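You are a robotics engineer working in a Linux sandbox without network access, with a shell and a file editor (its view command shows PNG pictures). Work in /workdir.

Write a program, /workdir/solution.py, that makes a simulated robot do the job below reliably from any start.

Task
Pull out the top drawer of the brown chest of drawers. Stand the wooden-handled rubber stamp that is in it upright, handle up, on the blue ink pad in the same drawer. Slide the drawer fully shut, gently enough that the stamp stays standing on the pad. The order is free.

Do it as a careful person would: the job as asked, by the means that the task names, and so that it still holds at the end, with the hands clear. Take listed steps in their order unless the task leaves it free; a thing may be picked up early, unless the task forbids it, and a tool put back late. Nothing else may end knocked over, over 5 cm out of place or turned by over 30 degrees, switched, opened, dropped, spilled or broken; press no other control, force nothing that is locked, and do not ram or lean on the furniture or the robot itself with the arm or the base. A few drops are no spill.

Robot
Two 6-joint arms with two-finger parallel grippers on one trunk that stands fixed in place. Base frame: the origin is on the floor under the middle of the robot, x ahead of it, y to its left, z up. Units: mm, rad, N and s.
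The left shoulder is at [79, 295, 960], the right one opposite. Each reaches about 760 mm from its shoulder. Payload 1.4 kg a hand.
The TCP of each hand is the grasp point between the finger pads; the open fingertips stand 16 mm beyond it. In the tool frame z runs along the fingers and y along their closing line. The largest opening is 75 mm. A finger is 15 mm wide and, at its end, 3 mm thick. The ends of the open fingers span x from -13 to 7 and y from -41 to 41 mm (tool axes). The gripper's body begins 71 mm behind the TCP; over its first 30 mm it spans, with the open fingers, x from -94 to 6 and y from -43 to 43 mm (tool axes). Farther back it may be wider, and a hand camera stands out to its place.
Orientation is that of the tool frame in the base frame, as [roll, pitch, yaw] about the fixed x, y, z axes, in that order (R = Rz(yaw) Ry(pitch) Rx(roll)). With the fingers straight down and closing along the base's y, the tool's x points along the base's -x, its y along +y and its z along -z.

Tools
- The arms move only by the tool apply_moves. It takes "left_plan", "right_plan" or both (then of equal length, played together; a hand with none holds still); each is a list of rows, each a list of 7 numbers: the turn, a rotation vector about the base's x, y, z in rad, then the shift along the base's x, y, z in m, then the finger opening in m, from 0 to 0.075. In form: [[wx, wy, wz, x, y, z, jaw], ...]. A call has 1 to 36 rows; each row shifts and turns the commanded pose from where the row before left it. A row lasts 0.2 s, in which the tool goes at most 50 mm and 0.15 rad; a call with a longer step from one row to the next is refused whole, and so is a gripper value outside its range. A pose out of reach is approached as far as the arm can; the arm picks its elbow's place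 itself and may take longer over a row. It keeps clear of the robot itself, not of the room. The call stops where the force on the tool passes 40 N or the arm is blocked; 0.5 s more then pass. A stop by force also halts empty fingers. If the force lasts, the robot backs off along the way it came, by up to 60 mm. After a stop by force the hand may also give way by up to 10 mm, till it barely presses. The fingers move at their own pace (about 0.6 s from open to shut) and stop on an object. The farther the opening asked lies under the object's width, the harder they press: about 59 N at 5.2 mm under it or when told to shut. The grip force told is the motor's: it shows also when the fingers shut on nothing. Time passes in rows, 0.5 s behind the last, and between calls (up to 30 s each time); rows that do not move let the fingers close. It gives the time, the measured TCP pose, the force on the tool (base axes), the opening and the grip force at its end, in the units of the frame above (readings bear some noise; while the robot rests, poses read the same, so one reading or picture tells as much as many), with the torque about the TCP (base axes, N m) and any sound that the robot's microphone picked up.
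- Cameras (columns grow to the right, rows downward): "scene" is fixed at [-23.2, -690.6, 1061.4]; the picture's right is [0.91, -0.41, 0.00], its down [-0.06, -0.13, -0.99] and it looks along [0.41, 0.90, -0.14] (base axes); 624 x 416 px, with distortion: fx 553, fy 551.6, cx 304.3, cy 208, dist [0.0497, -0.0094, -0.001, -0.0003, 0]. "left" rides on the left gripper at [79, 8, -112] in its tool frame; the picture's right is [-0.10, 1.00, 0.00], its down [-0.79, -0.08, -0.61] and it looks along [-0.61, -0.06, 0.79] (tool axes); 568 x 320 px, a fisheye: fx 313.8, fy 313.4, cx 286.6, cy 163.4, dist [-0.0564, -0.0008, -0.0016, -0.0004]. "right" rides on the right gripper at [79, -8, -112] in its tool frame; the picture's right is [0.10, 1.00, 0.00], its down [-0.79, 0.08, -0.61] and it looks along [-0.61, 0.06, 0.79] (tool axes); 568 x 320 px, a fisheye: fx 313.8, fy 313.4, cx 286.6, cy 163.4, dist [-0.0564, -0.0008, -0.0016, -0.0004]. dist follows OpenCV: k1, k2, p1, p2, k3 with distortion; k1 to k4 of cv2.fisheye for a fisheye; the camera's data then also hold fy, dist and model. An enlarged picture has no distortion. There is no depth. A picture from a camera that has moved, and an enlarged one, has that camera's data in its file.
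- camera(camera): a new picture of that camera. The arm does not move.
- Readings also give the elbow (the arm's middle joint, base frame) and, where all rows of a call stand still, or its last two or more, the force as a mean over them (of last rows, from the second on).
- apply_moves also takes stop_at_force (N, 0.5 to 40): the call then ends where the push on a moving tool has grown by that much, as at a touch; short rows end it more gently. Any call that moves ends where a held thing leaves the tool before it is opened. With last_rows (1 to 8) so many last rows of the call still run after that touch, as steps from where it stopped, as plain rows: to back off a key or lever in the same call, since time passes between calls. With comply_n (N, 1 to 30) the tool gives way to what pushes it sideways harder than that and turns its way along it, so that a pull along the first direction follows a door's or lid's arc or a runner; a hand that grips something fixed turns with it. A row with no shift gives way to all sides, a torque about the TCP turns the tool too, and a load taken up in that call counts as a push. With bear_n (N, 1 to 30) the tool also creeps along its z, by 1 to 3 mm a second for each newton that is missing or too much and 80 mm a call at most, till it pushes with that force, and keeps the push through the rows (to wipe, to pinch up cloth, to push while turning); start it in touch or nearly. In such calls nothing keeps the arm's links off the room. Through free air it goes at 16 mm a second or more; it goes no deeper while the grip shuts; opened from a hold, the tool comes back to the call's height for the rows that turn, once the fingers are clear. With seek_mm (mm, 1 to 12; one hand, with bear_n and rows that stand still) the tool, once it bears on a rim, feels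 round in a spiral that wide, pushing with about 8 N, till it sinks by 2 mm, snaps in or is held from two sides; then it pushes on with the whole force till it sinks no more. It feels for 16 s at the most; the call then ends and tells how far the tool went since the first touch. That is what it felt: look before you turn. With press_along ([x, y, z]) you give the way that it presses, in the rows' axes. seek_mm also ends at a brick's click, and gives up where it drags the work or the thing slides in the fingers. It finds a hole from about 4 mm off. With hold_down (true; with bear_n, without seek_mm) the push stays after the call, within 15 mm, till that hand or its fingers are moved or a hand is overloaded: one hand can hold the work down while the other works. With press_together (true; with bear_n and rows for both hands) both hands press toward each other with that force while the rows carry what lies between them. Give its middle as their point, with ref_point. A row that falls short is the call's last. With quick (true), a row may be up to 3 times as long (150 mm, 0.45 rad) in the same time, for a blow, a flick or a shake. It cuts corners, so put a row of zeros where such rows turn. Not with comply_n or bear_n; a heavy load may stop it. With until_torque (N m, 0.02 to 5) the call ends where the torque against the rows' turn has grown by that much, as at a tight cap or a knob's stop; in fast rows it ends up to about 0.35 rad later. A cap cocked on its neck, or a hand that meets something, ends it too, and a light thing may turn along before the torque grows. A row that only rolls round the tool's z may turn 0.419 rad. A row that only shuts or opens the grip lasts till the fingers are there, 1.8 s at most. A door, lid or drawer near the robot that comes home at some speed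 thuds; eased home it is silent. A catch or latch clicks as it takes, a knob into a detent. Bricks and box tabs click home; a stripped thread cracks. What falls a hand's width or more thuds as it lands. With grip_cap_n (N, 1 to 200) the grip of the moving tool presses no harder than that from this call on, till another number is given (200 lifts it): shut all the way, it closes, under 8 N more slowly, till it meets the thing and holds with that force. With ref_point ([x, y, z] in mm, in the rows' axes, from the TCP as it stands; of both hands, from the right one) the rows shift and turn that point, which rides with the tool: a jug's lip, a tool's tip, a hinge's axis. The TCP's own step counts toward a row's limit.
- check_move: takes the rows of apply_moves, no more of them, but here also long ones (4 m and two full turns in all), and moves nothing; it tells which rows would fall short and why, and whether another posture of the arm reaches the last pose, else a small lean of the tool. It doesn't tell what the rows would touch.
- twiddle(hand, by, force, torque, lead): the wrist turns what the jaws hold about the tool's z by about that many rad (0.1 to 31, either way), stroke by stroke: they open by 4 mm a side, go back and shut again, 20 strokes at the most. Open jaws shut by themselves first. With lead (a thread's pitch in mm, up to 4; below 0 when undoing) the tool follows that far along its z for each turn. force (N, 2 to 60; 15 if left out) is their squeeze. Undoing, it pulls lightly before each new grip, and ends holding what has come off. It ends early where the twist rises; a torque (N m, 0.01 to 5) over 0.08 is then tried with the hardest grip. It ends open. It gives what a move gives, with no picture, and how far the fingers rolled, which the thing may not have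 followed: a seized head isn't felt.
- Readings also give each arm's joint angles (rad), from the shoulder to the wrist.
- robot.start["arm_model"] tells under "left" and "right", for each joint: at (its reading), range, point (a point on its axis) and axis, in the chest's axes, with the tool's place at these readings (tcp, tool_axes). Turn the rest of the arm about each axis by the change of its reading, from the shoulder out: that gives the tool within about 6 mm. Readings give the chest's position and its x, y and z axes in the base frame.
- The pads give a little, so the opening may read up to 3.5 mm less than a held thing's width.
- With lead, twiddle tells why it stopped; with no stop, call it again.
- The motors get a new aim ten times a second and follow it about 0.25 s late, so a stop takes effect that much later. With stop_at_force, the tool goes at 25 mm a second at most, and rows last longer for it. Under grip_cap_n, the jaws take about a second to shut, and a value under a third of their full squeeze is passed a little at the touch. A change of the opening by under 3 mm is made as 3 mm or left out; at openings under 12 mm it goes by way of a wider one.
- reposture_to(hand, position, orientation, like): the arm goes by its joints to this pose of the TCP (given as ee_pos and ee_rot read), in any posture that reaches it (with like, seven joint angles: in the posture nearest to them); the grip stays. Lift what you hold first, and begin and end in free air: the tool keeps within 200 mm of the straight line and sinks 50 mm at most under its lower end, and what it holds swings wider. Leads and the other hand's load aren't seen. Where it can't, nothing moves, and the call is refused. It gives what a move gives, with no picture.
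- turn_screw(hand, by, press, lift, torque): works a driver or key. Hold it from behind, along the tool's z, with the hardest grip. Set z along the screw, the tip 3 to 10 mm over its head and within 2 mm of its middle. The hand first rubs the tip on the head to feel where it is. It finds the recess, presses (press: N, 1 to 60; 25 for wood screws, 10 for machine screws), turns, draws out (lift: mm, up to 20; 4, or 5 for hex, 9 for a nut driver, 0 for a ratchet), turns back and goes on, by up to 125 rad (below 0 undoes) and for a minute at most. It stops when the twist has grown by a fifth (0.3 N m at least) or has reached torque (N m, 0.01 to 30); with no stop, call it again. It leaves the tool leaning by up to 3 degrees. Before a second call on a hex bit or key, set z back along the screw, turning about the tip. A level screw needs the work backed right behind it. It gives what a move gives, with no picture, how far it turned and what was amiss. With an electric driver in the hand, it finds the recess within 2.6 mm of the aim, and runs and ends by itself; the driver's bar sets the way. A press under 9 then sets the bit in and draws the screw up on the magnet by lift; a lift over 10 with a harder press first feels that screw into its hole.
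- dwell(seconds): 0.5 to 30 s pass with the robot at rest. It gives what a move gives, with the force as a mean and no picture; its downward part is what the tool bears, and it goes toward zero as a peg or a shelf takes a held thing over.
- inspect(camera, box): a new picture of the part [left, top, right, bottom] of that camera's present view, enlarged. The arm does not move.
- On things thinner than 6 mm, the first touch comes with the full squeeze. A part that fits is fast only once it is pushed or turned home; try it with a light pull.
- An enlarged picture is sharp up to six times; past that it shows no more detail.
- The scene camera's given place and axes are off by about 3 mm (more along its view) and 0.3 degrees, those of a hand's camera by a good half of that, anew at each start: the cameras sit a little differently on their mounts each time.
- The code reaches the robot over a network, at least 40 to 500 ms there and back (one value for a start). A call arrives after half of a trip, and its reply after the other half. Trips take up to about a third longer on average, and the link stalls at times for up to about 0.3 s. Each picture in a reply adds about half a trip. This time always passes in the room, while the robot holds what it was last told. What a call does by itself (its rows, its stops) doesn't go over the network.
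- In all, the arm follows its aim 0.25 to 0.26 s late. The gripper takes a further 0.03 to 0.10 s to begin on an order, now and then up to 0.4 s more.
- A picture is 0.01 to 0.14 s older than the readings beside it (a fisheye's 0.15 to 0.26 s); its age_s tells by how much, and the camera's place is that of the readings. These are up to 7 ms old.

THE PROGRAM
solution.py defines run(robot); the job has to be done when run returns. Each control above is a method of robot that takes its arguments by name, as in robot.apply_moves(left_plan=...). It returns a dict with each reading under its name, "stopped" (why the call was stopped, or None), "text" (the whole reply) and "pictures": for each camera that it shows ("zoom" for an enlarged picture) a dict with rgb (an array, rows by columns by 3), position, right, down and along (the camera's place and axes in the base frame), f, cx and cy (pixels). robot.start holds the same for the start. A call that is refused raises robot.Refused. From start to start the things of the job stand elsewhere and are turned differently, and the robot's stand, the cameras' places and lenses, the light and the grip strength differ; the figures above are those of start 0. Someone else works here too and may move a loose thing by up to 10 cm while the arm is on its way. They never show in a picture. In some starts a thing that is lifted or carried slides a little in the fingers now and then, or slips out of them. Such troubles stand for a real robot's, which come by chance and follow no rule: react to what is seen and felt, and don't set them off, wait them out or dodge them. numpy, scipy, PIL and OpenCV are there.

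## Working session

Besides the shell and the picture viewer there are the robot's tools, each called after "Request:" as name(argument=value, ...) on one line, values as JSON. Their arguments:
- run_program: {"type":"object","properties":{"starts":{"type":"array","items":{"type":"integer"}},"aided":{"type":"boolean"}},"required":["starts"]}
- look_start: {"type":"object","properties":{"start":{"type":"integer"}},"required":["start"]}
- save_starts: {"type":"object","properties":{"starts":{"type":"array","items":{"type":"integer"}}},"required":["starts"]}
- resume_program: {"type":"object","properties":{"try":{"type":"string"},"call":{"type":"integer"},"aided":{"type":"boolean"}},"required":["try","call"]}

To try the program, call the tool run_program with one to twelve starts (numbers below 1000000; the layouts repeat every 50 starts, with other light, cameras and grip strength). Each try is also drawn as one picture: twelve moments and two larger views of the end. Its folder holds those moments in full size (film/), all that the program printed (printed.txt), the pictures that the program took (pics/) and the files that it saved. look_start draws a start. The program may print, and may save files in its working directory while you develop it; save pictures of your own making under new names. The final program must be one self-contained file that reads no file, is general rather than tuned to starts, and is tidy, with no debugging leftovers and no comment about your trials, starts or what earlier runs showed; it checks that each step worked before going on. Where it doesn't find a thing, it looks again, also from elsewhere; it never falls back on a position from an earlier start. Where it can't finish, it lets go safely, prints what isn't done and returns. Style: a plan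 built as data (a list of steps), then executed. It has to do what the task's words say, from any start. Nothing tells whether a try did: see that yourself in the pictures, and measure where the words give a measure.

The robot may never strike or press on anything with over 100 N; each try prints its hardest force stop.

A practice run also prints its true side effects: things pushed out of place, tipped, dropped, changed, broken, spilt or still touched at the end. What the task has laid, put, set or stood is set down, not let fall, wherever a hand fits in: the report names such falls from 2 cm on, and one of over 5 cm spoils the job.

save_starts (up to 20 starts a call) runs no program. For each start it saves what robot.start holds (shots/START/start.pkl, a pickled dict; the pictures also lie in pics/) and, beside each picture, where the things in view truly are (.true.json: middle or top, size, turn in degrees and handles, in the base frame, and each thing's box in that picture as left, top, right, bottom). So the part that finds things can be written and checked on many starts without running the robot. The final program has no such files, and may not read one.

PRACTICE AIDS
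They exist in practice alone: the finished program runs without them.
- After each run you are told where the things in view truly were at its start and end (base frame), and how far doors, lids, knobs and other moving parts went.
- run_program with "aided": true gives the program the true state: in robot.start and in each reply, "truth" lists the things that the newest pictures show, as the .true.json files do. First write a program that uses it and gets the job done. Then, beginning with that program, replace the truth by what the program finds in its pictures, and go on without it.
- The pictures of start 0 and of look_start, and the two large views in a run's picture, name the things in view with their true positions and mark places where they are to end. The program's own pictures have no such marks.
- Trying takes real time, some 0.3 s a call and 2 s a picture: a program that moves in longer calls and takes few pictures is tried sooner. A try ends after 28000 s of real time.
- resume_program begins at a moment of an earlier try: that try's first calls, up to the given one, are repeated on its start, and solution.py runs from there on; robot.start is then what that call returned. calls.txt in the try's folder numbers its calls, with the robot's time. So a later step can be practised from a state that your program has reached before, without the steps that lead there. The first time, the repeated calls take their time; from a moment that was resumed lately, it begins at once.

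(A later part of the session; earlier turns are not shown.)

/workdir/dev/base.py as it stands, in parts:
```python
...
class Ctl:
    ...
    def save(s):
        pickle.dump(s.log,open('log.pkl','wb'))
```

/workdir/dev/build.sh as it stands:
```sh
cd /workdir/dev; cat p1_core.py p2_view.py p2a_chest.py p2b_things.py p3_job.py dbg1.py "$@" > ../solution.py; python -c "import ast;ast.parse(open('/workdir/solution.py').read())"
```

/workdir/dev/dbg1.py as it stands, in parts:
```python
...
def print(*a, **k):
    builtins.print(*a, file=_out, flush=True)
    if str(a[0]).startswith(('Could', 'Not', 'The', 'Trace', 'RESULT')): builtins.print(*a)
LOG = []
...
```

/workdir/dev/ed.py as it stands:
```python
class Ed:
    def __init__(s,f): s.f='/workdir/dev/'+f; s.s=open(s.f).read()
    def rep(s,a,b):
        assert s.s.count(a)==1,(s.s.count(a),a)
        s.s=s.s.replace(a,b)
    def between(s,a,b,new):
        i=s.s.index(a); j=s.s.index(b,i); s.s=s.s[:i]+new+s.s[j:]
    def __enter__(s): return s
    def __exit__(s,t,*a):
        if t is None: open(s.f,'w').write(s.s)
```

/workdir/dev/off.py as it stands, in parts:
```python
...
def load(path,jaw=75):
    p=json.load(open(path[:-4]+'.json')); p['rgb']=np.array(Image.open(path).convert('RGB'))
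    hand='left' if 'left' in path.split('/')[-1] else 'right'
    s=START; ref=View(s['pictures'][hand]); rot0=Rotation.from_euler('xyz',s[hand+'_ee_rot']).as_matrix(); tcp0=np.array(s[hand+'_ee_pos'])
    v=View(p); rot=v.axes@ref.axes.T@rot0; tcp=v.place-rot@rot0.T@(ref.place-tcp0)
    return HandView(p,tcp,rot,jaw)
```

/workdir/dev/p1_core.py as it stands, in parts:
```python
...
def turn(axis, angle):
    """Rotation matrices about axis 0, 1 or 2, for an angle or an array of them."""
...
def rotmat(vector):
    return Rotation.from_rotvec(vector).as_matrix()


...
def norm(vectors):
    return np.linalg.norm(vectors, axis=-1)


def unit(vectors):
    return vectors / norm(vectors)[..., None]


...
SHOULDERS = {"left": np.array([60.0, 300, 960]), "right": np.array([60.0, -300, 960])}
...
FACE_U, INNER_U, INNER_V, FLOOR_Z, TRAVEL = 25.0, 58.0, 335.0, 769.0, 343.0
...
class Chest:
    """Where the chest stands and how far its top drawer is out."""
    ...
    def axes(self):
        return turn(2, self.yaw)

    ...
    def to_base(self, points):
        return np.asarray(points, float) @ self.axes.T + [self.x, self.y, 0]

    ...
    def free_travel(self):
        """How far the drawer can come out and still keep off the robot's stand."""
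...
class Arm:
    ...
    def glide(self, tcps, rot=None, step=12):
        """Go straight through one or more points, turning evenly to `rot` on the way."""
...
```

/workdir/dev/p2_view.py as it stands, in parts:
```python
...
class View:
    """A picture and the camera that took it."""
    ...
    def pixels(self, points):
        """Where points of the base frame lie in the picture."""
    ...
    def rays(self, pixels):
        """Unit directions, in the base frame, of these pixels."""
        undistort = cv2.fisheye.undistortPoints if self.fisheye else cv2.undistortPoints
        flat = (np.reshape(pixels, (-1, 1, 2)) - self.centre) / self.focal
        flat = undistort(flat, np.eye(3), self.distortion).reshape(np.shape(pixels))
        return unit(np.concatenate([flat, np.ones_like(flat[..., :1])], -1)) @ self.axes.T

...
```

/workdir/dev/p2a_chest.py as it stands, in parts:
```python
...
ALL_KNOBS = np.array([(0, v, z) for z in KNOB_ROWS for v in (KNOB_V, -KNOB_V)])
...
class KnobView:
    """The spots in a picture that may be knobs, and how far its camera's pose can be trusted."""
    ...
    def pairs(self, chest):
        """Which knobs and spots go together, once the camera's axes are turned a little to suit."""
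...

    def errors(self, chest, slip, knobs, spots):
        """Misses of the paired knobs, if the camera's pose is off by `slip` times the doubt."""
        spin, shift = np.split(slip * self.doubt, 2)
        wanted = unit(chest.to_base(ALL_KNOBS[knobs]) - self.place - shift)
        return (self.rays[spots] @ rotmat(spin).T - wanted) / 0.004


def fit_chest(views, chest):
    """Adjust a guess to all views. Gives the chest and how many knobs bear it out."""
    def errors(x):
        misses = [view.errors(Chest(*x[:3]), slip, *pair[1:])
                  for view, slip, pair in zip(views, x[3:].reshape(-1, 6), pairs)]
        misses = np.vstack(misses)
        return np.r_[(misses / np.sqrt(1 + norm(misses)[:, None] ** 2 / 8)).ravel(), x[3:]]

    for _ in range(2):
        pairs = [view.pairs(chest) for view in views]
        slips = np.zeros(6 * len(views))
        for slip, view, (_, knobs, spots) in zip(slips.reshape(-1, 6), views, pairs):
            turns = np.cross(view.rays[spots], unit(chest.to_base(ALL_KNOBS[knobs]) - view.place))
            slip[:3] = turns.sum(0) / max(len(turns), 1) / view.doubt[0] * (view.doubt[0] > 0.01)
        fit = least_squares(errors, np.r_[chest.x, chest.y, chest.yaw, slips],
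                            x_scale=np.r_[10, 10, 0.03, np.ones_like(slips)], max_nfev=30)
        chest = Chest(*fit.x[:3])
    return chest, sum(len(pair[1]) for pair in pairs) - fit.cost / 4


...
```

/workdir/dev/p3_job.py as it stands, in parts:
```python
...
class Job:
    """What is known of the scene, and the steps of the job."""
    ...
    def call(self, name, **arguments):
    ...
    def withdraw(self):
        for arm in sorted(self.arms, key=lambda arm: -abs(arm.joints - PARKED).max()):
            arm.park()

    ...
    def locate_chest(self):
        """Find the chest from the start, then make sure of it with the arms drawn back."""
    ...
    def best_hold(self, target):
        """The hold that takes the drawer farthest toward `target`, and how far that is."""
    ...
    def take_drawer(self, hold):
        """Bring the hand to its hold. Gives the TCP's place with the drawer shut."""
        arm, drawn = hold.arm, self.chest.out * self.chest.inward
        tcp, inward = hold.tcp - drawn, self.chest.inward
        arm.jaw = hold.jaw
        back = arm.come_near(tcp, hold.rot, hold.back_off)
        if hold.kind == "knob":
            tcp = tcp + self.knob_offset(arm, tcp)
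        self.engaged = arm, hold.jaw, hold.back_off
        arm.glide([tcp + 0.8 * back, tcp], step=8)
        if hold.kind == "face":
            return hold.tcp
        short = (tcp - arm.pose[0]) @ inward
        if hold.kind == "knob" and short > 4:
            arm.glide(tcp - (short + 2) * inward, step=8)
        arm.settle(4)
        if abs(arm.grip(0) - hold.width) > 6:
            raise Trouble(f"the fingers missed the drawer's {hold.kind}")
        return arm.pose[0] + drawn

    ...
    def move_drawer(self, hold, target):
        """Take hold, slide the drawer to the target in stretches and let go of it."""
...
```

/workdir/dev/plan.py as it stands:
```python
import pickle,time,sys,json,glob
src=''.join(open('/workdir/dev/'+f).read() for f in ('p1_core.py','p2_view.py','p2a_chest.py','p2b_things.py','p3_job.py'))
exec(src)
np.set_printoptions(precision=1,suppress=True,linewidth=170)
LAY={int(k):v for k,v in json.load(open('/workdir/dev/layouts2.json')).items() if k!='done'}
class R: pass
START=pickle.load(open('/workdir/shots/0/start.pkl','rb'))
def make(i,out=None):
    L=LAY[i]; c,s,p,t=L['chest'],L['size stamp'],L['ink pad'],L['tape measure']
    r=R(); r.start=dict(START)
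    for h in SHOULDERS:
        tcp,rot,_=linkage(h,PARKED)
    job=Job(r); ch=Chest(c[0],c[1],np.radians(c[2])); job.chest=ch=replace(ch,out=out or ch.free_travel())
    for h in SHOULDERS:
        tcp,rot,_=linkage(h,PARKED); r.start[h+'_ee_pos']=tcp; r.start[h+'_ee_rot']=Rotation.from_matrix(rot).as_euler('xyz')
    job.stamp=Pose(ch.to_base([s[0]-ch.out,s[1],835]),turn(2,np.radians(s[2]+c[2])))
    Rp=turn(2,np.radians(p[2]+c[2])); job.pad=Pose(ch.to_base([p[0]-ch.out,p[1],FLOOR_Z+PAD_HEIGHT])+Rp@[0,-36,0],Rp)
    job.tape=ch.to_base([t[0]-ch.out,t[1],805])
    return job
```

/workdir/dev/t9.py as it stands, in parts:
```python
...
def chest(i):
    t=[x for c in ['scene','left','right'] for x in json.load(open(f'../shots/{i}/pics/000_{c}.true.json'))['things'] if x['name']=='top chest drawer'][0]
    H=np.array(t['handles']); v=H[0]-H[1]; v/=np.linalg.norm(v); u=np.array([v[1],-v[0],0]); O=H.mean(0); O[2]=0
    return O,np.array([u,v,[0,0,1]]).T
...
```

View /tmp/a.png

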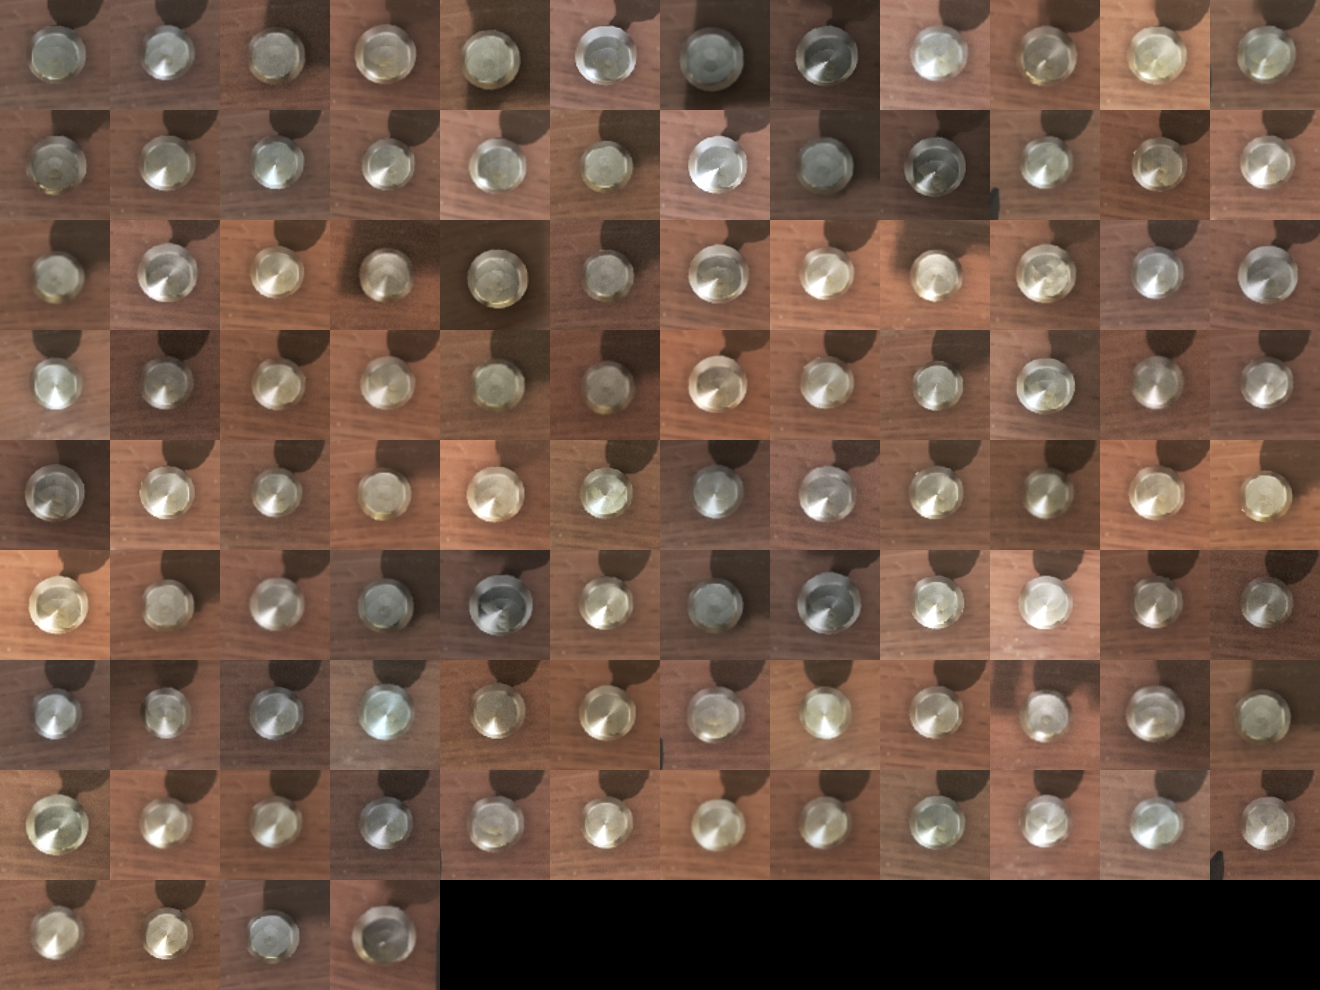

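```bash
cd /workdir/dev; cat > t58.py <<'E'
from plan import *
from PIL import Image
from scipy.ndimage import map_coordinates
D=pickle.load(open('/tmp/knobs.pkl','rb'))
def knob_place(view, spot):
    ray = view.rays(spot[:2])
    soft = cv2.GaussianBlur(np.log(view.rgb.astype(np.float32) + 6), (0, 0), 1.0)
    red = soft[...,0]-soft[...,1]
    ring = turn(2, np.arange(36) * np.pi / 18)[:, :2, 0] @ view.axes[:, :2].T
    best=None
    angles=np.arange(0.05,0.14,0.002)
    for _ in range(3):
        around = unit(np.cross(ray, ring))
        px = view.pixels(view.place + 100*(ray + angles[:, None, None] * around))
        prof = np.stack([map_coordinates(c,[px[...,1],px[...,0]],order=1) for c in (red,soft[...,2])],-1)
        g=np.gradient(prof,axis=0)
        s=g[...,0].clip(0)*3+abs(g[...,1])*0.5
        s=s/s.max(0)
        k=s.mean(1).argmax()
        w=np.exp(-((angles-angles[k])/0.012)**2)[:,None]
        r=angles[(s*w).argmax(0)]
        ray=unit(ray+2*(r[:,None]*around).mean(0))
    return view.place+ray*17/r.mean(), r.std()
R_=[];tiles=[]
for d in D:
    ch=Chest(**d['ch']); v=View(d['pic']); p,sd=knob_place(v,d['spot'])
    du=(p-d['knob'])@ch.inward
    R_.append((du,d['short'],d['F']@ch.inward,sd*1000,d['w'],d['off'][1],d['off'][2],ch.out,d['rot'][2,2]*100))
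R_=np.array(R_)
for i in np.argsort(R_[:,0]): print(D[i]['run'][:13].ljust(13),D[i]['h'][0],R_[i])
E
python t58.py | awk 'NR<=30 || NR%4==0 || NR>90'
```

```text
035_start42   r [-29.1  20.2 -12.4   2.7  31.9  17.8  35.9 149.1 -27.7]
030_start377  r [-25.7  13.   -9.    1.1  34.1  11.8  26.4 150.8 -27.7]
022_start27   r [-22.8  13.9  -7.8   1.3  31.7  10.5  27.4 149.4 -27.2]
030_start354  r [-21.6  11.6 -19.4   1.   33.8 -19.9   9.9   0.  -27.2]
031_start354  r [-20.6  10.9 -17.5   0.8  34.2 -17.7   9.8   0.  -27.5]
025_start129  r [-20.6   7.2  -4.9   1.3  33.8   8.1   9.1 163.9 -27.7]
020_start27   r [-20.   12.   -9.1   1.5  33.8  10.2  26.6 149.3 -27.9]
024_start59   r [-18.4   6.4  -7.    1.4  33.7  10.9  15.6 193.7 -27.6]
022_start24   r [-18.2  11.8 -12.2   3.7  33.8  10.3  31.6   0.  -27.4]
024_start52   r [-16.5   4.7  -3.7   2.2  33.6   0.6  17.3 192.7 -27.6]
022_start27   l [-15.6   7.7 -12.2   3.   34.1  -1.8  20.    0.  -43.7]
020_start26   r [-15.1   5.9  -7.4   2.5  33.7   7.1  12.9 221.5 -28.3]
030_start353  r [-15.1   2.7  -3.8   2.3  33.8   1.4  10.  165.2 -28. ]
026_start177  l [-14.9   6.6  -9.3   0.9  34.2  -6.4  19.3   0.  -44.5]
025_start112  r [-14.8   7.   -6.9   2.3  34.   10.   24.7 193.  -27.7]
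022_start26   r [-13.7   4.2  -5.2   1.1  34.    5.9  11.9 221.3 -27.7]
024_start50   l [-13.6   3.9  -4.4   2.3  33.2  -3.6   1.1 151.2 -27.9]
027_start177  l [-13.5   5.9  -8.6   1.1  34.2  -6.1  19.7   0.  -43.8]
020_start25   r [-12.7   0.9  -2.2   1.1  34.    1.7   4.5  91.  -27.7]
025_start116  r [-12.5   0.8  -3.8   1.9  33.8   2.   11.   88.1 -27.2]
024_start50   r [-12.5   2.3  -6.1   1.1  33.5  -1.3  -0.9   0.  -44.1]
020_start29   r [-12.3   0.1  -6.2   2.2  33.8   6.   13.5   0.  -27.7]
025_start114  r [-11.5   0.9  -4.1   2.6  33.8   9.7  13.5  89.9 -27.9]
026_start171  r [-11.    0.5  -2.    1.3  34.   -4.2   4.1 164.6 -27.4]
030_start375  r [-10.1   2.3  -5.1   1.4  34.   -1.2   8.4  91.7 -27.6]
031_start410  r [ -8.1   4.1  -8.9   4.3  33.8   7.4  18.1   0.  -27.9]
027_start177  r [ -7.8  12.3  -8.2   4.5  34.2   0.7  24.8 150.7 -27.4]
025_start110  r [ -7.7   1.9  -8.7   3.8  33.8   8.4  17.3   0.  -28. ]
030_start304  r [ -7.5   4.  -10.6   1.4  33.6   0.8   6.5   0.  -27.4]
020_start5    l [ -7.2   0.8  -7.8   3.6  33.5   2.3  21.6   0.  -27.2]
020_start4    r [ -6.8   0.3  -2.1   0.9  33.8 -11.3   5.4   0.  -27.5]
020_start1    l [ -5.7   0.8  -3.8   3.2  33.8 -10.3   4.7   0.  -28. ]
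026_start177  r [ -4.5  13.3  -8.4   3.5  34.2   0.2  24.3 150.5 -27.7]
026_start160  r [ -1.1   4.5  -4.9   4.3  33.8   7.9  19.    0.  -27.7]
025_start125  l [  4.8  -0.2  -3.8   3.4  34.3  10.3  -3.8   0.  -44.9]
020_start26   l [  7.2   3.1 -10.1   3.7  33.3   4.6  -9.2   0.  -44.1]
024_start53   r [ 10.1   0.   -6.6   3.8  34.    3.2  11.6   0.  -27.7]
025_start113  r [ 11.1  -0.3  -3.7   3.   34.2   2.3  -8.1   0.  -28.1]
023_start8    r [ 13.1   0.8  -6.3   3.7  34.2   9.6   9.    0.  -27.7]
025_start128  r [ 16.   -0.2  -4.6   4.6  34.2   1.8   1.1   0.  -27.5]
027_start201  l [ 16.5   0.8  -7.1   3.7  33.6   2.6   6.2   0.  -27.7]
025_start129  l [ 22.    0.4  -3.7   2.7  33.8  -3.9  -4.1   0.  -27.4]
030_start367  l [ 23.7  -0.7  -7.2   2.9  34.   -7.4  20.5   0.  -27.5]
030_start404  r [ 24.1   0.1  -5.9   2.7  34.   -1.2   5.9   0.  -28.1]
026_start156  r [ 28.1  -1.3  -5.6   2.6  34.2  -6.3  -7.1   0.  -27.9]
033_start83   l [ 33.2   0.3  -6.6   3.8  34.    1.2   5.3   0.  -27.7]
020_start18   l [ 33.4  -1.   -7.5   3.2  34.4  -3.6  -8.1   0.  -28.4]
028_start18   l [ 36.5  -0.9  -8.2   3.1  34.   -2.9  -8.7   0.  -27.4]
028_start5    l [ 38.1   0.8  -9.    4.5  34.   -6.9  27.1   0.  -27.4]
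025_start111  l [ 39.    1.3  -5.    1.1  33.4  -1.5   1.7   0.  -44. ]
022_start26   l [ 40.9  -0.   -5.2   3.7  33.7   1.1  -8.4   0.  -44.1]
023_start20   l [ 43.4  -0.5  -4.5   1.6  34.4   4.4 -11.2   0.  -44. ]
026_start171  l [ 44.3   0.6  -4.    1.6  33.6  -9.8   6.6   0.  -44. ]
024_start52   l [ 45.5   0.7  -4.2   1.4  34.2  -3.7  -6.    0.  -44.3]
026_start170  l [ 46.9  -0.9  -3.5   1.1  34.2  -1.5 -11.    0.  -44.5]
```

```bash
cd /workdir/dev; cp p3_job.py keep/p3_before_measure.py; cp p2a_chest.py keep/p2a_before_measure.py; python - <<'E'
from ed import Ed
with Ed('p3_job.py') as e:
    e.rep('''            arm.glide(tcp - (short + 2) * inward, step=8)
''','''            # The fingers met the front early, so the knob is nearer along the camera's line of sight.
            line = tcp - self.view.place
            arm.glide(tcp + 6 * inward - (short + 8) * line / (line @ inward), step=8)
''')
E
cat > x9.py <<'E'


def run(robot):
    job = Job(robot)
    try:
        job.locate_chest()
        top = job.chest.free_travel()
        for target in (90, 160, 250, top):
            target = min(target, top)
            while job.chest.out < target - 20:
                hold, reach = job.best_hold(target)
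                if reach < job.chest.out + 20:
                    break
                job.move_drawer(hold, reach)
            job.withdraw()
            for camera in ("scene", *SHOULDERS):
                job.call("camera", camera=camera)
            print('The out', job.chest.out)
    except Exception:
        print(traceback.format_exc())
    finally:
        pickle.dump(LOG, open('log.pkl', 'wb'))
E
sh build.sh x9.py
```

```text
(no output)
```

Request:
run_program(starts=[42,27,4,5,13,17,1,24], aided=true)

```text
start 42: the program ran to its end; ended at 89 s after 45 calls; force stops 0; side effects: chest drawer4 is still touched; picture: runs/036_start42/film.png
truly, at the start (base frame, mm): top chest drawer middle [755.0, 0.0, 810.0], slid to 0.0 (shut 0.0, open 343.0); heel strap middle [650.0, 190.0, 1015.0], turned to 0.0 degrees (shut 0.0, open 150.0); heel strap middle [650.0, 280.0, 1015.0], turned to 0.0 degrees (shut 0.0, open 150.0); left finished sandal middle [701.0, 191.0, 991.0], turned 0.0 degrees; right finished sandal middle [701.0, 279.0, 991.0], turned 0.0 degrees; index card middle [720.0, -80.0, 951.0], turned -90.0 degrees
truly, at the end (base frame, mm): top chest drawer middle [564.0, 0.0, 810.0], slid to 191.1 (shut 0.0, open 343.0); size stamp middle [628.0, -70.0, 808.0], turned 23.0 degrees; heel strap middle [650.0, 190.0, 1015.0], turned to 0.0 degrees (shut 0.0, open 150.0); heel strap middle [650.0, 280.0, 1015.0], turned to 0.0 degrees (shut 0.0, open 150.0); left finished sandal middle [701.0, 191.0, 991.0], turned 0.0 degrees; right finished sandal middle [701.0, 279.0, 991.0], turned 0.0 degrees; index card middle [720.0, -80.0, 951.0], turned -90.0 degrees
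truly, parts that move: top chest drawer slides from 0 (shut) to 343 (open) mm: 0 at the start, 0 to 191.1 on the way, 191.1 at the end; heel strap turns from 0 (shut) to 150 (open) degrees: 0 at the start, 0 to 0 on the way, 0 at the end; heel strap turns from 0 (shut) to 150 (open) degrees: 0 at the start, 0 to 0 on the way, 0 at the end; second chest drawer slides from 0 (shut) to 343 (open) mm: 0 at the start, 0 to 0 on the way, 0 at the end
The out 80.98327428415622
The out 148.1766686812262
Traceback (most recent call last):
  File "solution.py", line 1683, in run
    job.move_drawer(hold, reach)
    ~~~~~~~~~~~~~~~^^^^^^^^^^^^^
  File "solution.py", line 1184, in move_drawer
    force = self.slide(hold, origin, sense * stretch, force)
  File "solution.py", line 1146, in slide
    arm.command(q + force * lead, step=8 if distance else 2)
    ~~~~~~~~~~~^^^^^^^^^^^^^^^^^^^^^^^^^^^^^^^^^^^^^^^^^^^^^
  File "solution.py", line 318, in command
    raise Trouble(f"the {self.hand} arm was stopped ({stop})")
<run_path>.Trouble: the right arm was stopped (right hand out of reach, approached as far as the arm can)

start 27: the program ran to its end; ended at 182 s after 87 calls; force stops 0; side effects: none; picture: runs/036_start27/film.png
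truly, at the start (base frame, mm): top chest drawer middle [755.0, 0.0, 810.0], slid to 0.0 (shut 0.0, open 343.0); heel strap middle [650.0, 280.0, 1015.0], turned to 0.0 degrees (shut 0.0, open 150.0); heel strap middle [650.0, 190.0, 1015.0], turned to 0.0 degrees (shut 0.0, open 150.0); right finished sandal middle [701.0, 279.0, 991.0], turned 0.0 degrees; left finished sandal middle [701.0, 191.0, 991.0], turned 0.0 degrees; index card middle [720.0, -80.0, 951.0], turned -90.0 degrees; marker pen middle [680.0, -270.0, 959.0], turned -80.0 degrees
truly, at the end (base frame, mm): top chest drawer middle [412.0, 0.0, 810.0], slid to 343.0 (shut 0.0, open 343.0); size stamp middle [495.0, -131.0, 808.0], turned 88.0 degrees; ink pad middle [494.0, 149.0, 777.0], turned -152.0 degrees; tape measure middle [463.0, -250.0, 803.0], turned -70.0 degrees; heel strap middle [650.0, 280.0, 1015.0], turned to 0.0 degrees (shut 0.0, open 150.0); heel strap middle [650.0, 190.0, 1015.0], turned to 0.0 degrees (shut 0.0, open 150.0)
truly, parts that move: top chest drawer slides from 0 (shut) to 343 (open) mm: 0 at the start, 0 to 343 on the way, 343 at the end; heel strap turns from 0 (shut) to 150 (open) degrees: 0 at the start, 0 to 0 on the way, 0 at the end; heel strap turns from 0 (shut) to 150 (open) degrees: 0 at the start, 0 to 0 on the way, 0 at the end; second chest drawer slides from 0 (shut) to 343 (open) mm: 0 at the start, 0 to 0 on the way, 0 at the end
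The out 83.78935746025726
The out 153.75974634558605
The out 236.2407866131632
The out 343.0

start 4: the program ran to its end; ended at 141 s after 68 calls; force stops 0; side effects: none; picture: runs/036_start4/film.png
truly, at the start (base frame, mm): top chest drawer middle [710.0, -710.0, 810.0], slid to 0.0 (shut 0.0, open 343.0); marker pen middle [467.0, -849.0, 959.0], turned -125.0 degrees
truly, at the end (base frame, mm): top chest drawer middle [468.0, -468.0, 810.0], slid to 343.0 (shut 0.0, open 343.0); size stamp middle [484.0, -459.0, 808.0], turned -118.0 degrees; ink pad middle [723.0, -459.0, 777.0], turned 140.0 degrees
truly, parts that move: top chest drawer slides from 0 (shut) to 343 (open) mm: 0 at the start, 0 to 343 on the way, 343 at the end; kitchen scale tare button slides from 0 (shut) to 2 (open) mm: -0 at the start, -0 to -0 on the way, -0 at the end; second chest drawer slides from 0 (shut) to 343 (open) mm: 0 at the start, 0 to 0 on the way, 0 at the end; heel strap turns from 0 (shut) to 150 (open) degrees: 0 at the start, 0 to 0 on the way, 0 at the end; heel strap turns from 0 (shut) to 150 (open) degrees: 0 at the start, 0 to 0 on the way, 0 at the end; heel strap turns from 0 (shut) to 150 (open) degrees: 0 at the start, 0 to 0 on the way, 0 at the end
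The out 83.19978973470018
The out 149.14166795081638
The out 239.83036623740674
The out 343.0

start 5: the program ran to its end; ended at 91 s after 49 calls; force stops 0; side effects: none; picture: runs/036_start5/film.png
truly, at the start (base frame, mm): top chest drawer middle [710.0, -215.0, 810.0], slid to 0.0 (shut 0.0, open 343.0); marker pen middle [467.0, -354.0, 959.0], turned -125.0 degrees; index card middle [629.0, -247.0, 951.0], turned -135.0 degrees; kitchen scale tare button middle [494.0, -473.0, 969.0], slid to -0.0 (shut 0.0, open 2.0)
truly, at the end (base frame, mm): top chest drawer middle [567.0, -72.0, 810.0], slid to 203.0 (shut 0.0, open 343.0); size stamp middle [640.0, -258.0, 808.0], turned -125.0 degrees; ink pad middle [725.0, -64.0, 777.0], turned 98.0 degrees; marker pen middle [467.0, -354.0, 959.0], turned -125.0 degrees; kitchen scale tare button middle [494.0, -473.0, 969.0], slid to -0.0 (shut 0.0, open 2.0); bundle of vamps middle [223.0, -676.0, 964.0], turned -45.0 degrees; tape measure middle [509.0, -368.0, 803.0], turned -115.0 degrees; index card middle [629.0, -247.0, 951.0], turned -135.0 degrees; kitchen scale middle [594.0, -495.0, 959.0], turned -135.0 degrees
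truly, parts that move: top chest drawer slides from 0 (shut) to 343 (open) mm: 0 at the start, 0 to 203 on the way, 203 at the end; kitchen scale tare button slides from 0 (shut) to 2 (open) mm: -0 at the start, -0 to -0 on the way, -0 at the end; second chest drawer slides from 0 (shut) to 343 (open) mm: 0 at the start, 0 to 0 on the way, 0 at the end; heel strap turns from 0 (shut) to 150 (open) degrees: 0 at the start, 0 to 0 on the way, 0 at the end; heel strap turns from 0 (shut) to 150 (open) degrees: 0 at the start, 0 to 0 on the way, 0 at the end; heel strap turns from 0 (shut) to 150 (open) degrees: 0 at the start, 0 to 0 on the way, 0 at the end
The out 83.48677958986674
The out 149.70927894100447
The out 205.30840174311655
The out 205.30840174311655

start 13: the program ran to its end; ended at 165 s after 73 calls; force stops 0; side effects: none; picture: runs/036_start13/film.png
truly, at the start (base frame, mm): top chest drawer middle [705.0, -100.0, 810.0], slid to 0.0 (shut 0.0, open 343.0); heel strap middle [600.0, 180.0, 1015.0], turned to 0.0 degrees (shut 0.0, open 150.0); heel strap middle [600.0, 90.0, 1015.0], turned to 0.0 degrees (shut 0.0, open 150.0); right finished sandal middle [651.0, 179.0, 991.0], turned 0.0 degrees; left finished sandal middle [651.0, 91.0, 991.0], turned 0.0 degrees; index card middle [670.0, -180.0, 951.0], turned -90.0 degrees
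truly, at the end (base frame, mm): top chest drawer middle [362.0, -100.0, 810.0], slid to 343.0 (shut 0.0, open 343.0); size stamp middle [398.0, -139.0, 808.0], turned 158.0 degrees; ink pad middle [444.0, 90.0, 777.0], turned 75.0 degrees; tape measure middle [460.0, -350.0, 803.0], turned -70.0 degrees; heel strap middle [600.0, 180.0, 1015.0], turned to 0.0 degrees (shut 0.0, open 150.0); marker pen middle [630.0, -370.0, 959.0], turned -80.0 degrees; heel strap middle [600.0, 90.0, 1015.0], turned to 0.0 degrees (shut 0.0, open 150.0)
truly, parts that move: top chest drawer slides from 0 (shut) to 343 (open) mm: 0 at the start, 0 to 343 on the way, 343 at the end; heel strap turns from 0 (shut) to 150 (open) degrees: 0 at the start, 0 to 0 on the way, 0 at the end; heel strap turns from 0 (shut) to 150 (open) degrees: 0 at the start, 0 to 0 on the way, 0 at the end; second chest drawer slides from 0 (shut) to 343 (open) mm: 0 at the start, 0 to 0 on the way, 0 at the end
The out 80.1776055046976
The out 148.76775541598118
The out 237.7842598681245
The out 343.0

start 17: the program ran to its end; ended at 150 s after 65 calls; force stops 0; side effects: none; picture: runs/036_start17/film.png
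truly, at the start (base frame, mm): top chest drawer middle [805.0, 100.0, 810.0], slid to 0.0 (shut 0.0, open 343.0); heel strap middle [700.0, 290.0, 1015.0], turned to 0.0 degrees (shut 0.0, open 150.0); heel strap middle [700.0, 380.0, 1015.0], turned to 0.0 degrees (shut 0.0, open 150.0)
truly, at the end (base frame, mm): top chest drawer middle [462.0, 100.0, 810.0], slid to 343.0 (shut 0.0, open 343.0); size stamp middle [630.0, 65.0, 808.0], turned 106.0 degrees; ink pad middle [564.0, 255.0, 777.0], turned -154.0 degrees
truly, parts that move: top chest drawer slides from 0 (shut) to 343 (open) mm: 0 at the start, 0 to 343 on the way, 343 at the end; heel strap turns from 0 (shut) to 150 (open) degrees: 0 at the start, 0 to 0 on the way, 0 at the end; heel strap turns from 0 (shut) to 150 (open) degrees: 0 at the start, 0 to 0 on the way, 0 at the end; second chest drawer slides from 0 (shut) to 343 (open) mm: 0 at the start, 0 to 0 on the way, 0 at the end; heel strap turns from 0 (shut) to 150 (open) degrees: 0 at the start, 0 to 0 on the way, 0 at the end
The out 80.61937574471553
The out 149.44027635178375
The out 235.74635626160014
The out 343.0

start 1: the program ran to its end; ended at 133 s after 63 calls; force stops 0; side effects: none; picture: runs/036_start1/film.png
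truly, at the start (base frame, mm): top chest drawer middle [805.0, -50.0, 810.0], slid to 0.0 (shut 0.0, open 343.0); heel strap middle [700.0, 230.0, 1015.0], turned to 0.0 degrees (shut 0.0, open 150.0); heel strap middle [700.0, 140.0, 1015.0], turned to 0.0 degrees (shut 0.0, open 150.0); right finished sandal middle [751.0, 229.0, 991.0], turned 0.0 degrees; left finished sandal middle [751.0, 141.0, 991.0], turned 0.0 degrees
truly, at the end (base frame, mm): top chest drawer middle [462.0, -50.0, 810.0], slid to 343.0 (shut 0.0, open 343.0); size stamp middle [381.0, 87.0, 808.0], turned -162.0 degrees; ink pad middle [548.0, 166.0, 777.0], turned 136.0 degrees; tape measure middle [436.0, -140.0, 803.0], turned -70.0 degrees
truly, parts that move: top chest drawer slides from 0 (shut) to 343 (open) mm: 0 at the start, 0 to 343 on the way, 343 at the end; heel strap turns from 0 (shut) to 150 (open) degrees: 0 at the start, 0 to 0 on the way, 0 at the end; heel strap turns from 0 (shut) to 150 (open) degrees: 0 at the start, 0 to 0 on the way, 0 at the end; second chest drawer slides from 0 (shut) to 343 (open) mm: 0 at the start, 0 to 0 on the way, 0 at the end
The out 85.29730941532452
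The out 149.9804142400325
The out 242.56188827834717
The out 343.0

start 24: the program ran to its end; ended at 145 s after 68 calls; force stops 0; side effects: none; picture: runs/036_start24/film.png
truly, at the start (base frame, mm): top chest drawer middle [705.0, -100.0, 810.0], slid to 0.0 (shut 0.0, open 343.0); heel strap middle [600.0, 180.0, 1015.0], turned to 0.0 degrees (shut 0.0, open 150.0); heel strap middle [600.0, 90.0, 1015.0], turned to 0.0 degrees (shut 0.0, open 150.0); right finished sandal middle [651.0, 179.0, 991.0], turned 0.0 degrees; left finished sandal middle [651.0, 91.0, 991.0], turned 0.0 degrees; index card middle [670.0, -180.0, 951.0], turned -90.0 degrees; marker pen middle [630.0, -370.0, 959.0], turned -80.0 degrees
truly, at the end (base frame, mm): top chest drawer middle [362.0, -100.0, 810.0], slid to 343.0 (shut 0.0, open 343.0); size stamp middle [297.0, -123.0, 808.0], turned 68.0 degrees; ink pad middle [466.0, -35.0, 777.0], turned -12.0 degrees; tape measure middle [336.0, -383.0, 803.0], turned -70.0 degrees; heel strap middle [600.0, 180.0, 1015.0], turned to 0.0 degrees (shut 0.0, open 150.0); marker pen middle [630.0, -370.0, 959.0], turned -80.0 degrees; heel strap middle [600.0, 90.0, 1015.0], turned to 0.0 degrees (shut 0.0, open 150.0)
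truly, parts that move: top chest drawer slides from 0 (shut) to 343 (open) mm: 0 at the start, 0 to 343 on the way, 343 at the end; heel strap turns from 0 (shut) to 150 (open) degrees: 0 at the start, 0 to 0 on the way, 0 at the end; heel strap turns from 0 (shut) to 150 (open) degrees: 0 at the start, 0 to 0 on the way, 0 at the end; second chest drawer slides from 0 (shut) to 343 (open) mm: 0 at the start, 0 to 0 on the way, 0 at the end
The out 79.83144729756913
The out 147.36447662577208
The out 234.7975254143481
The out 343.0
```

```bash
cd /workdir; cut -c1-330 runs/036_start42/out.txt | sed -n '/The out 148/,$p' | head -20; grep -h 'out of reach' runs/0[23]*/out.txt | grep -o "row [0-9]* (.*" | cut -c1-110 | sed 's/[0-9.]\+/N/g' | sort | uniq -c; grep -l 'out of reach' runs/0[23]*/out.txt | tr '\n' ' '
cd dev; cat > t59.py <<'E'
from plan import *
from PIL import Image
S=[]
for f in sorted(glob.glob('/workdir/runs/036_start*/log.pkl')):
    L=pickle.load(open(f,'rb')); C=[e for e in L if e[0].startswith(('run','locate_chest')) and e[1].get('pictures') and len(e[1]['pictures'])==1]
    ch=[e[2]['chest'] for e in L if e[2]['chest']][-1]
    pics=[list(e[1]['pictures'].values())[0] for e in C]
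    tr=[[t['now'] for t in e[1]['truth'] if t['name']=='top chest drawer'] for e in C]
    for k in range(0,len(C),3):
        S.append(dict(run=f.split('/')[-2],chest=ch[:3],pics=pics[k:k+3],shut=pics[:3],out=sum(tr[k:k+3],[])[0]))
    print(f,len(C),[s['out'] for s in S if s['run'] in f])
pickle.dump(S,open('/tmp/outs.pkl','wb'))
rows=[np.hstack([cv2.resize(p['rgb'],(400,240)) for p in s['pics']]) for s in S if s['run'].endswith('t27')]
Image.fromarray(np.vstack(rows)).save('/tmp/a.png')
E
python t59.py
```

```text
The out 148.1766686812262
hold knob right [  2. 201. 829.] [ 1.  -0.  -0.3] 203.330973145562
  34 t=73 r trace/travel/come_near n=31 at [386.7 201.1 852.6] off [-0.3  0.5  6.5] F [-0.6 -1.9 -0.5] w 75.0  
  35 t=74 r settle/come_near/take_drawer n=2 at [387.8 203.8 854.2] off [0.8 3.2 8.1] F [ 0.3  3.7 -0.3] w 75.0  
  36 t=75 r settle/come_near/take_drawer n=2 at [385.3 199.9 844. ] off [-1.7 -0.7 -2.1] F [-1.4 -4.7  0.8] w 75.0  
  37 camera picture/knob_offset/take_drawer/move_drawer/run [('top ches', 152.6, ''), ('size sta', [666.0, -70.0, 808.0], 0)]
  38 t=78 r trace/glide/take_drawer n=13 at [423.8 216.5 870.6] off [-23.   -2.    5.6] F [-14.8 -12.4   3.5] w 75.0  
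  39 t=80 r trace/glide/take_drawer n=4 at [419.8 214.2 847.7] off [-2.  -0.1 -6.7] F [ 2.6  8.5 -1.5] w 75.0  
  40 t=81 r settle/take_drawer/move_drawer n=2 at [420.7 214.7 851.7] off [-1.1  0.4 -2.7] F [ 1.   6.7 -1. ] w 75.0  
  41 t=82 r grip/take_drawer/move_drawer n=2 at [420.8 214.5 852.1] off [-1.   0.2 -2.3] F [-0.6 -1.7 -1.1] w 33.2  
  42 t=86 r slide/move_drawer/run n=15 at [380.2 222.4 851.1] off [-41.6   8.1  -3.3] F [16.5  6.7  0.3] w 33.2  
  43 t=87 r slide/move_drawer/run n=3 at [372.8 223.3 851.1] off [-49.    9.   -3.3] F [16.9  7.2  0.7] w 33.2  
  44 t=88 r slide/move_drawer/run n=3 at [372.6 223.3 850.8] off [-49.2   9.   -3.6] F [16.4  4.7  0.8] w 33.2  [('right hand out of reach, approached as far as the arm can', "row 1 (row 1: the arm would meet the robot's body; short by 4.0 mm and 0.017 rad)")]
  45 reposture_to command/slide/move_drawer/run/<module> [('top ches', 191.1, ''), ('size sta', [628.0, -70.0, 808.0], 0)]
Traceback (most recent call last):
  File "solution.py", line 1683, in run
    job.move_drawer(hold, reach)
    ~~~~~~~~~~~~~~~^^^^^^^^^^^^^
  File "solution.py", line 1184, in move_drawer
    force = self.slide(hold, origin, sense * stretch, force)
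runs/030_start367/out.txt runs/035_start42/out.txt runs/036_start42/out.txt /workdir/runs/036_start1/log.pkl 15 [0.0, 88.2, 153.3, 245.7, 343.0]
/workdir/runs/036_start13/log.pkl 15 [0.0, 88.2, 153.3, 245.7, 343.0, 0.0, 80.9, 151.8, 241.5, 343.0]
/workdir/runs/036_start17/log.pkl 15 [0.0, 88.2, 153.3, 245.7, 343.0, 0.0, 81.8, 149.9, 235.0, 343.0]
/workdir/runs/036_start24/log.pkl 15 [0.0, 77.6, 143.0, 229.1, 343.0]
/workdir/runs/036_start27/log.pkl 15 [0.0, 85.4, 156.4, 238.4, 343.0]
/workdir/runs/036_start4/log.pkl 15 [0.0, 85.1, 152.1, 244.1, 343.0]
/workdir/runs/036_start42/log.pkl 9 [0.0, 85.1, 152.1, 244.1, 343.0, 0.0, 82.8, 152.6]
/workdir/runs/036_start5/log.pkl 15 [0.0, 85.8, 151.9, 203.0, 203.0]
```

View /tmp/a.png

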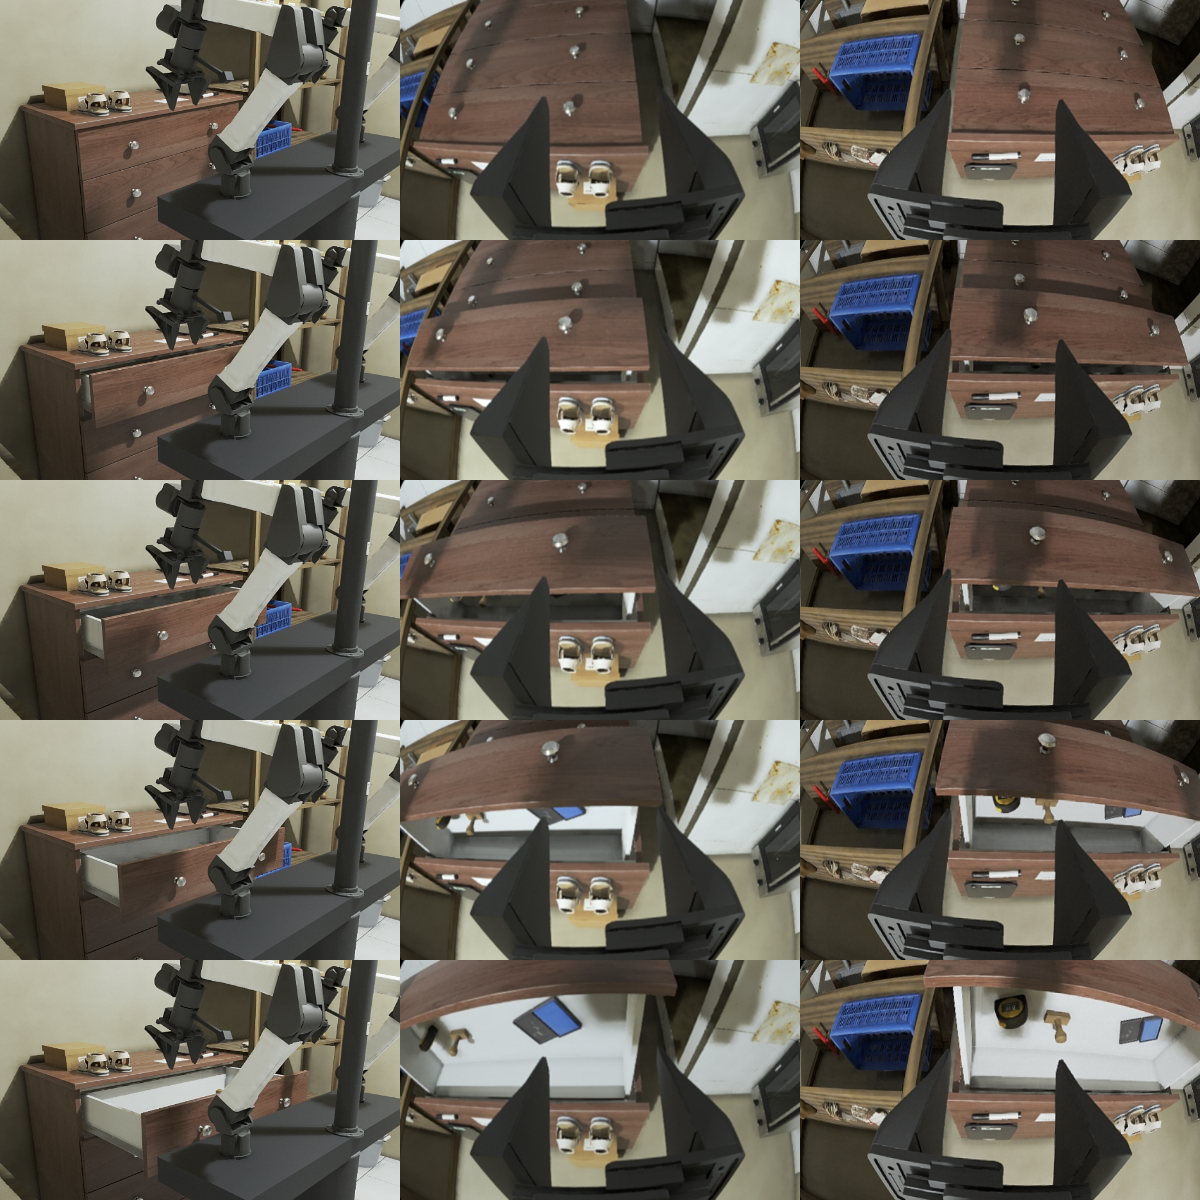

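```bash
cd /workdir/dev; python - <<'E'
from ed import Ed
with Ed('p2a_chest.py') as e:
    e.rep('''    def errors(self, chest, slip, knobs, spots):''','''    def misaim(self, chest):
        """The small turn that takes the paired spots onto their knobs."""
        _, knobs, spots = self.pairs(chest)
        turns = np.cross(self.rays[spots], unit(chest.to_base(ALL_KNOBS[knobs]) - self.place))
        return turns.sum(0) / max(len(turns), 1)

    def errors(self, chest, slip, knobs, spots):''')
    e.between('''        for slip, view, (_, knobs, spots) in zip(slips.reshape(-1, 6), views, pairs):''','''        fit = least_squares(''','''        for slip, view in zip(slips.reshape(-1, 6), views):
            slip[:3] = view.misaim(chest) / view.doubt[0] * (view.doubt[0] > 0.01)
''')
    e.s += '''

def find_drawer(chest, views, shut_views):
    """How far the top knobs are out, and how many sightings bear that out.

    The cameras are trued by `shut_views`, taken from the same places with the drawer shut.
    """
    outs, merits = np.arange(-10.0, TRAVEL + 10), 0
    for view, shut_view in zip(views, shut_views):
        rays = view.rays @ rotmat(shut_view.misaim(chest)).T
        lines = chest.to_base(ALL_KNOBS) - view.place
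        gaps = norm(unit(lines[:2] - outs[:, None, None] * chest.inward)[:, :, None] - rays)
        lower_knob = norm(unit(lines[2:, None]) - rays).min(0) < 0.025
        merits += ((1 - np.square(gaps / 0.05)).clip(0) * np.where(lower_knob, 0.3, 1)).max(-1).sum(-1)
    return outs[merits.argmax()], merits.max()
'''
E
cat > t60.py <<'E'
from plan import *
S=pickle.load(open('/tmp/outs.pkl','rb'))
for s in S:
    ch=Chest(*s['chest']); V=[KnobView(View(p)) for p in s['pics']]; W=[KnobView(View(p)) for p in s['shut']]
    o,m=find_drawer(ch,V,W)
    print(s['run'],s['out'],'err %.0f merit %.1f'%(o-s['out'],m),' | '.join('%.0f %.1f'%(a-s['out'],b) for a,b in (find_drawer(ch,[v],[w]) for v,w in zip(V,W))))
E
python t60.py
```

```text
036_start1 0.0 err 3 merit 5.0 1 1.0 | 5 2.0 | 2 2.0
036_start1 88.2 err 2 merit 5.0 1 1.0 | 3 2.0 | 1 2.0
036_start1 153.3 err 3 merit 4.9 -21 1.0 | 4 1.9 | 2 2.0
036_start1 245.7 err 2 merit 3.0 -256 0.0 | 1 1.0 | 3 2.0
036_start1 343.0 err -23 merit 1.0 -353 0.0 | -23 1.0 | 9 0.8
036_start13 0.0 err -1 merit 5.9 1 2.0 | -5 2.0 | 3 1.9
036_start13 80.9 err 2 merit 5.8 6 2.0 | 0 2.0 | 2 1.9
036_start13 151.8 err 2 merit 5.7 6 2.0 | 0 1.9 | 3 1.8
036_start13 241.5 err 0 merit 2.8 8 1.0 | -24 1.0 | -6 0.9
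036_start13 343.0 err -14 merit 1.0 -14 1.0 | -353 0.0 | -353 0.0
036_start17 0.0 err -1 merit 4.9 0 2.0 | -6 1.9 | 6 1.0
036_start17 81.8 err 0 merit 5.9 3 2.0 | -3 1.9 | 2 2.0
036_start17 149.9 err 2 merit 5.8 6 2.0 | 3 1.9 | -2 2.0
036_start17 235.0 err 2 merit 4.8 7 2.0 | 4 1.9 | -4 1.0
036_start17 343.0 err -5 merit 3.9 9 1.9 | -11 1.4 | -5 1.0
036_start24 0.0 err -3 merit 5.8 0 2.0 | -2 1.8 | -7 1.9
036_start24 77.6 err -1 merit 5.8 -25 2.0 | -1 1.9 | -1 2.0
036_start24 143.0 err -2 merit 4.4 -23 1.0 | 3 1.9 | 2 1.9
036_start24 229.1 err 4 merit 2.8 -239 0.0 | 9 0.9 | 1 1.9
036_start24 343.0 err -353 merit 0.0 -353 0.0 | -353 0.0 | -353 0.0
036_start27 0.0 err 4 merit 5.3 -2 2.0 | 10 1.5 | 0 1.9
036_start27 85.4 err 4 merit 4.4 1 1.0 | 7 1.6 | 2 1.8
036_start27 156.4 err 5 merit 4.4 7 1.0 | 5 1.6 | 5 1.8
036_start27 238.4 err 3 merit 3.5 10 1.0 | 2 0.8 | 4 1.6
036_start27 343.0 err 1 merit 2.0 1 2.0 | -353 0.0 | -353 0.0
036_start4 0.0 err -7 merit 2.7 0 1.0 | 2 1.0 | -10 0.8
036_start4 85.1 err 1 merit 2.4 -95 0.0 | -0 1.0 | 1 1.5
036_start4 152.1 err -0 merit 2.5 -162 0.0 | -3 1.0 | -0 1.6
036_start4 244.1 err 12 merit 1.7 -254 0.0 | -6 1.0 | 14 0.8
036_start4 343.0 err 9 merit 1.3 -353 0.0 | -11 1.0 | 9 0.4
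036_start42 0.0 err -4 merit 5.8 -1 2.0 | -5 1.8 | -6 2.0
036_start42 82.8 err -4 merit 5.7 -2 2.0 | -5 1.8 | -4 2.0
036_start42 152.6 err 3 merit 5.8 4 2.0 | 3 1.9 | 3 1.9
036_start5 0.0 err 0 merit 3.7 -2 2.0 | 37 0.9 | -4 1.0
036_start5 85.8 err 15 merit 2.7 6 2.0 | 38 1.0 | -96 0.0
036_start5 151.9 err 3 merit 3.1 9 2.0 | -3 1.2 | -162 0.0
036_start5 203.0 err 7 merit 3.3 11 2.0 | 3 1.4 | -213 0.0
036_start5 203.0 err 7 merit 3.3 11 2.0 | 3 1.4 | -213 0.0
```

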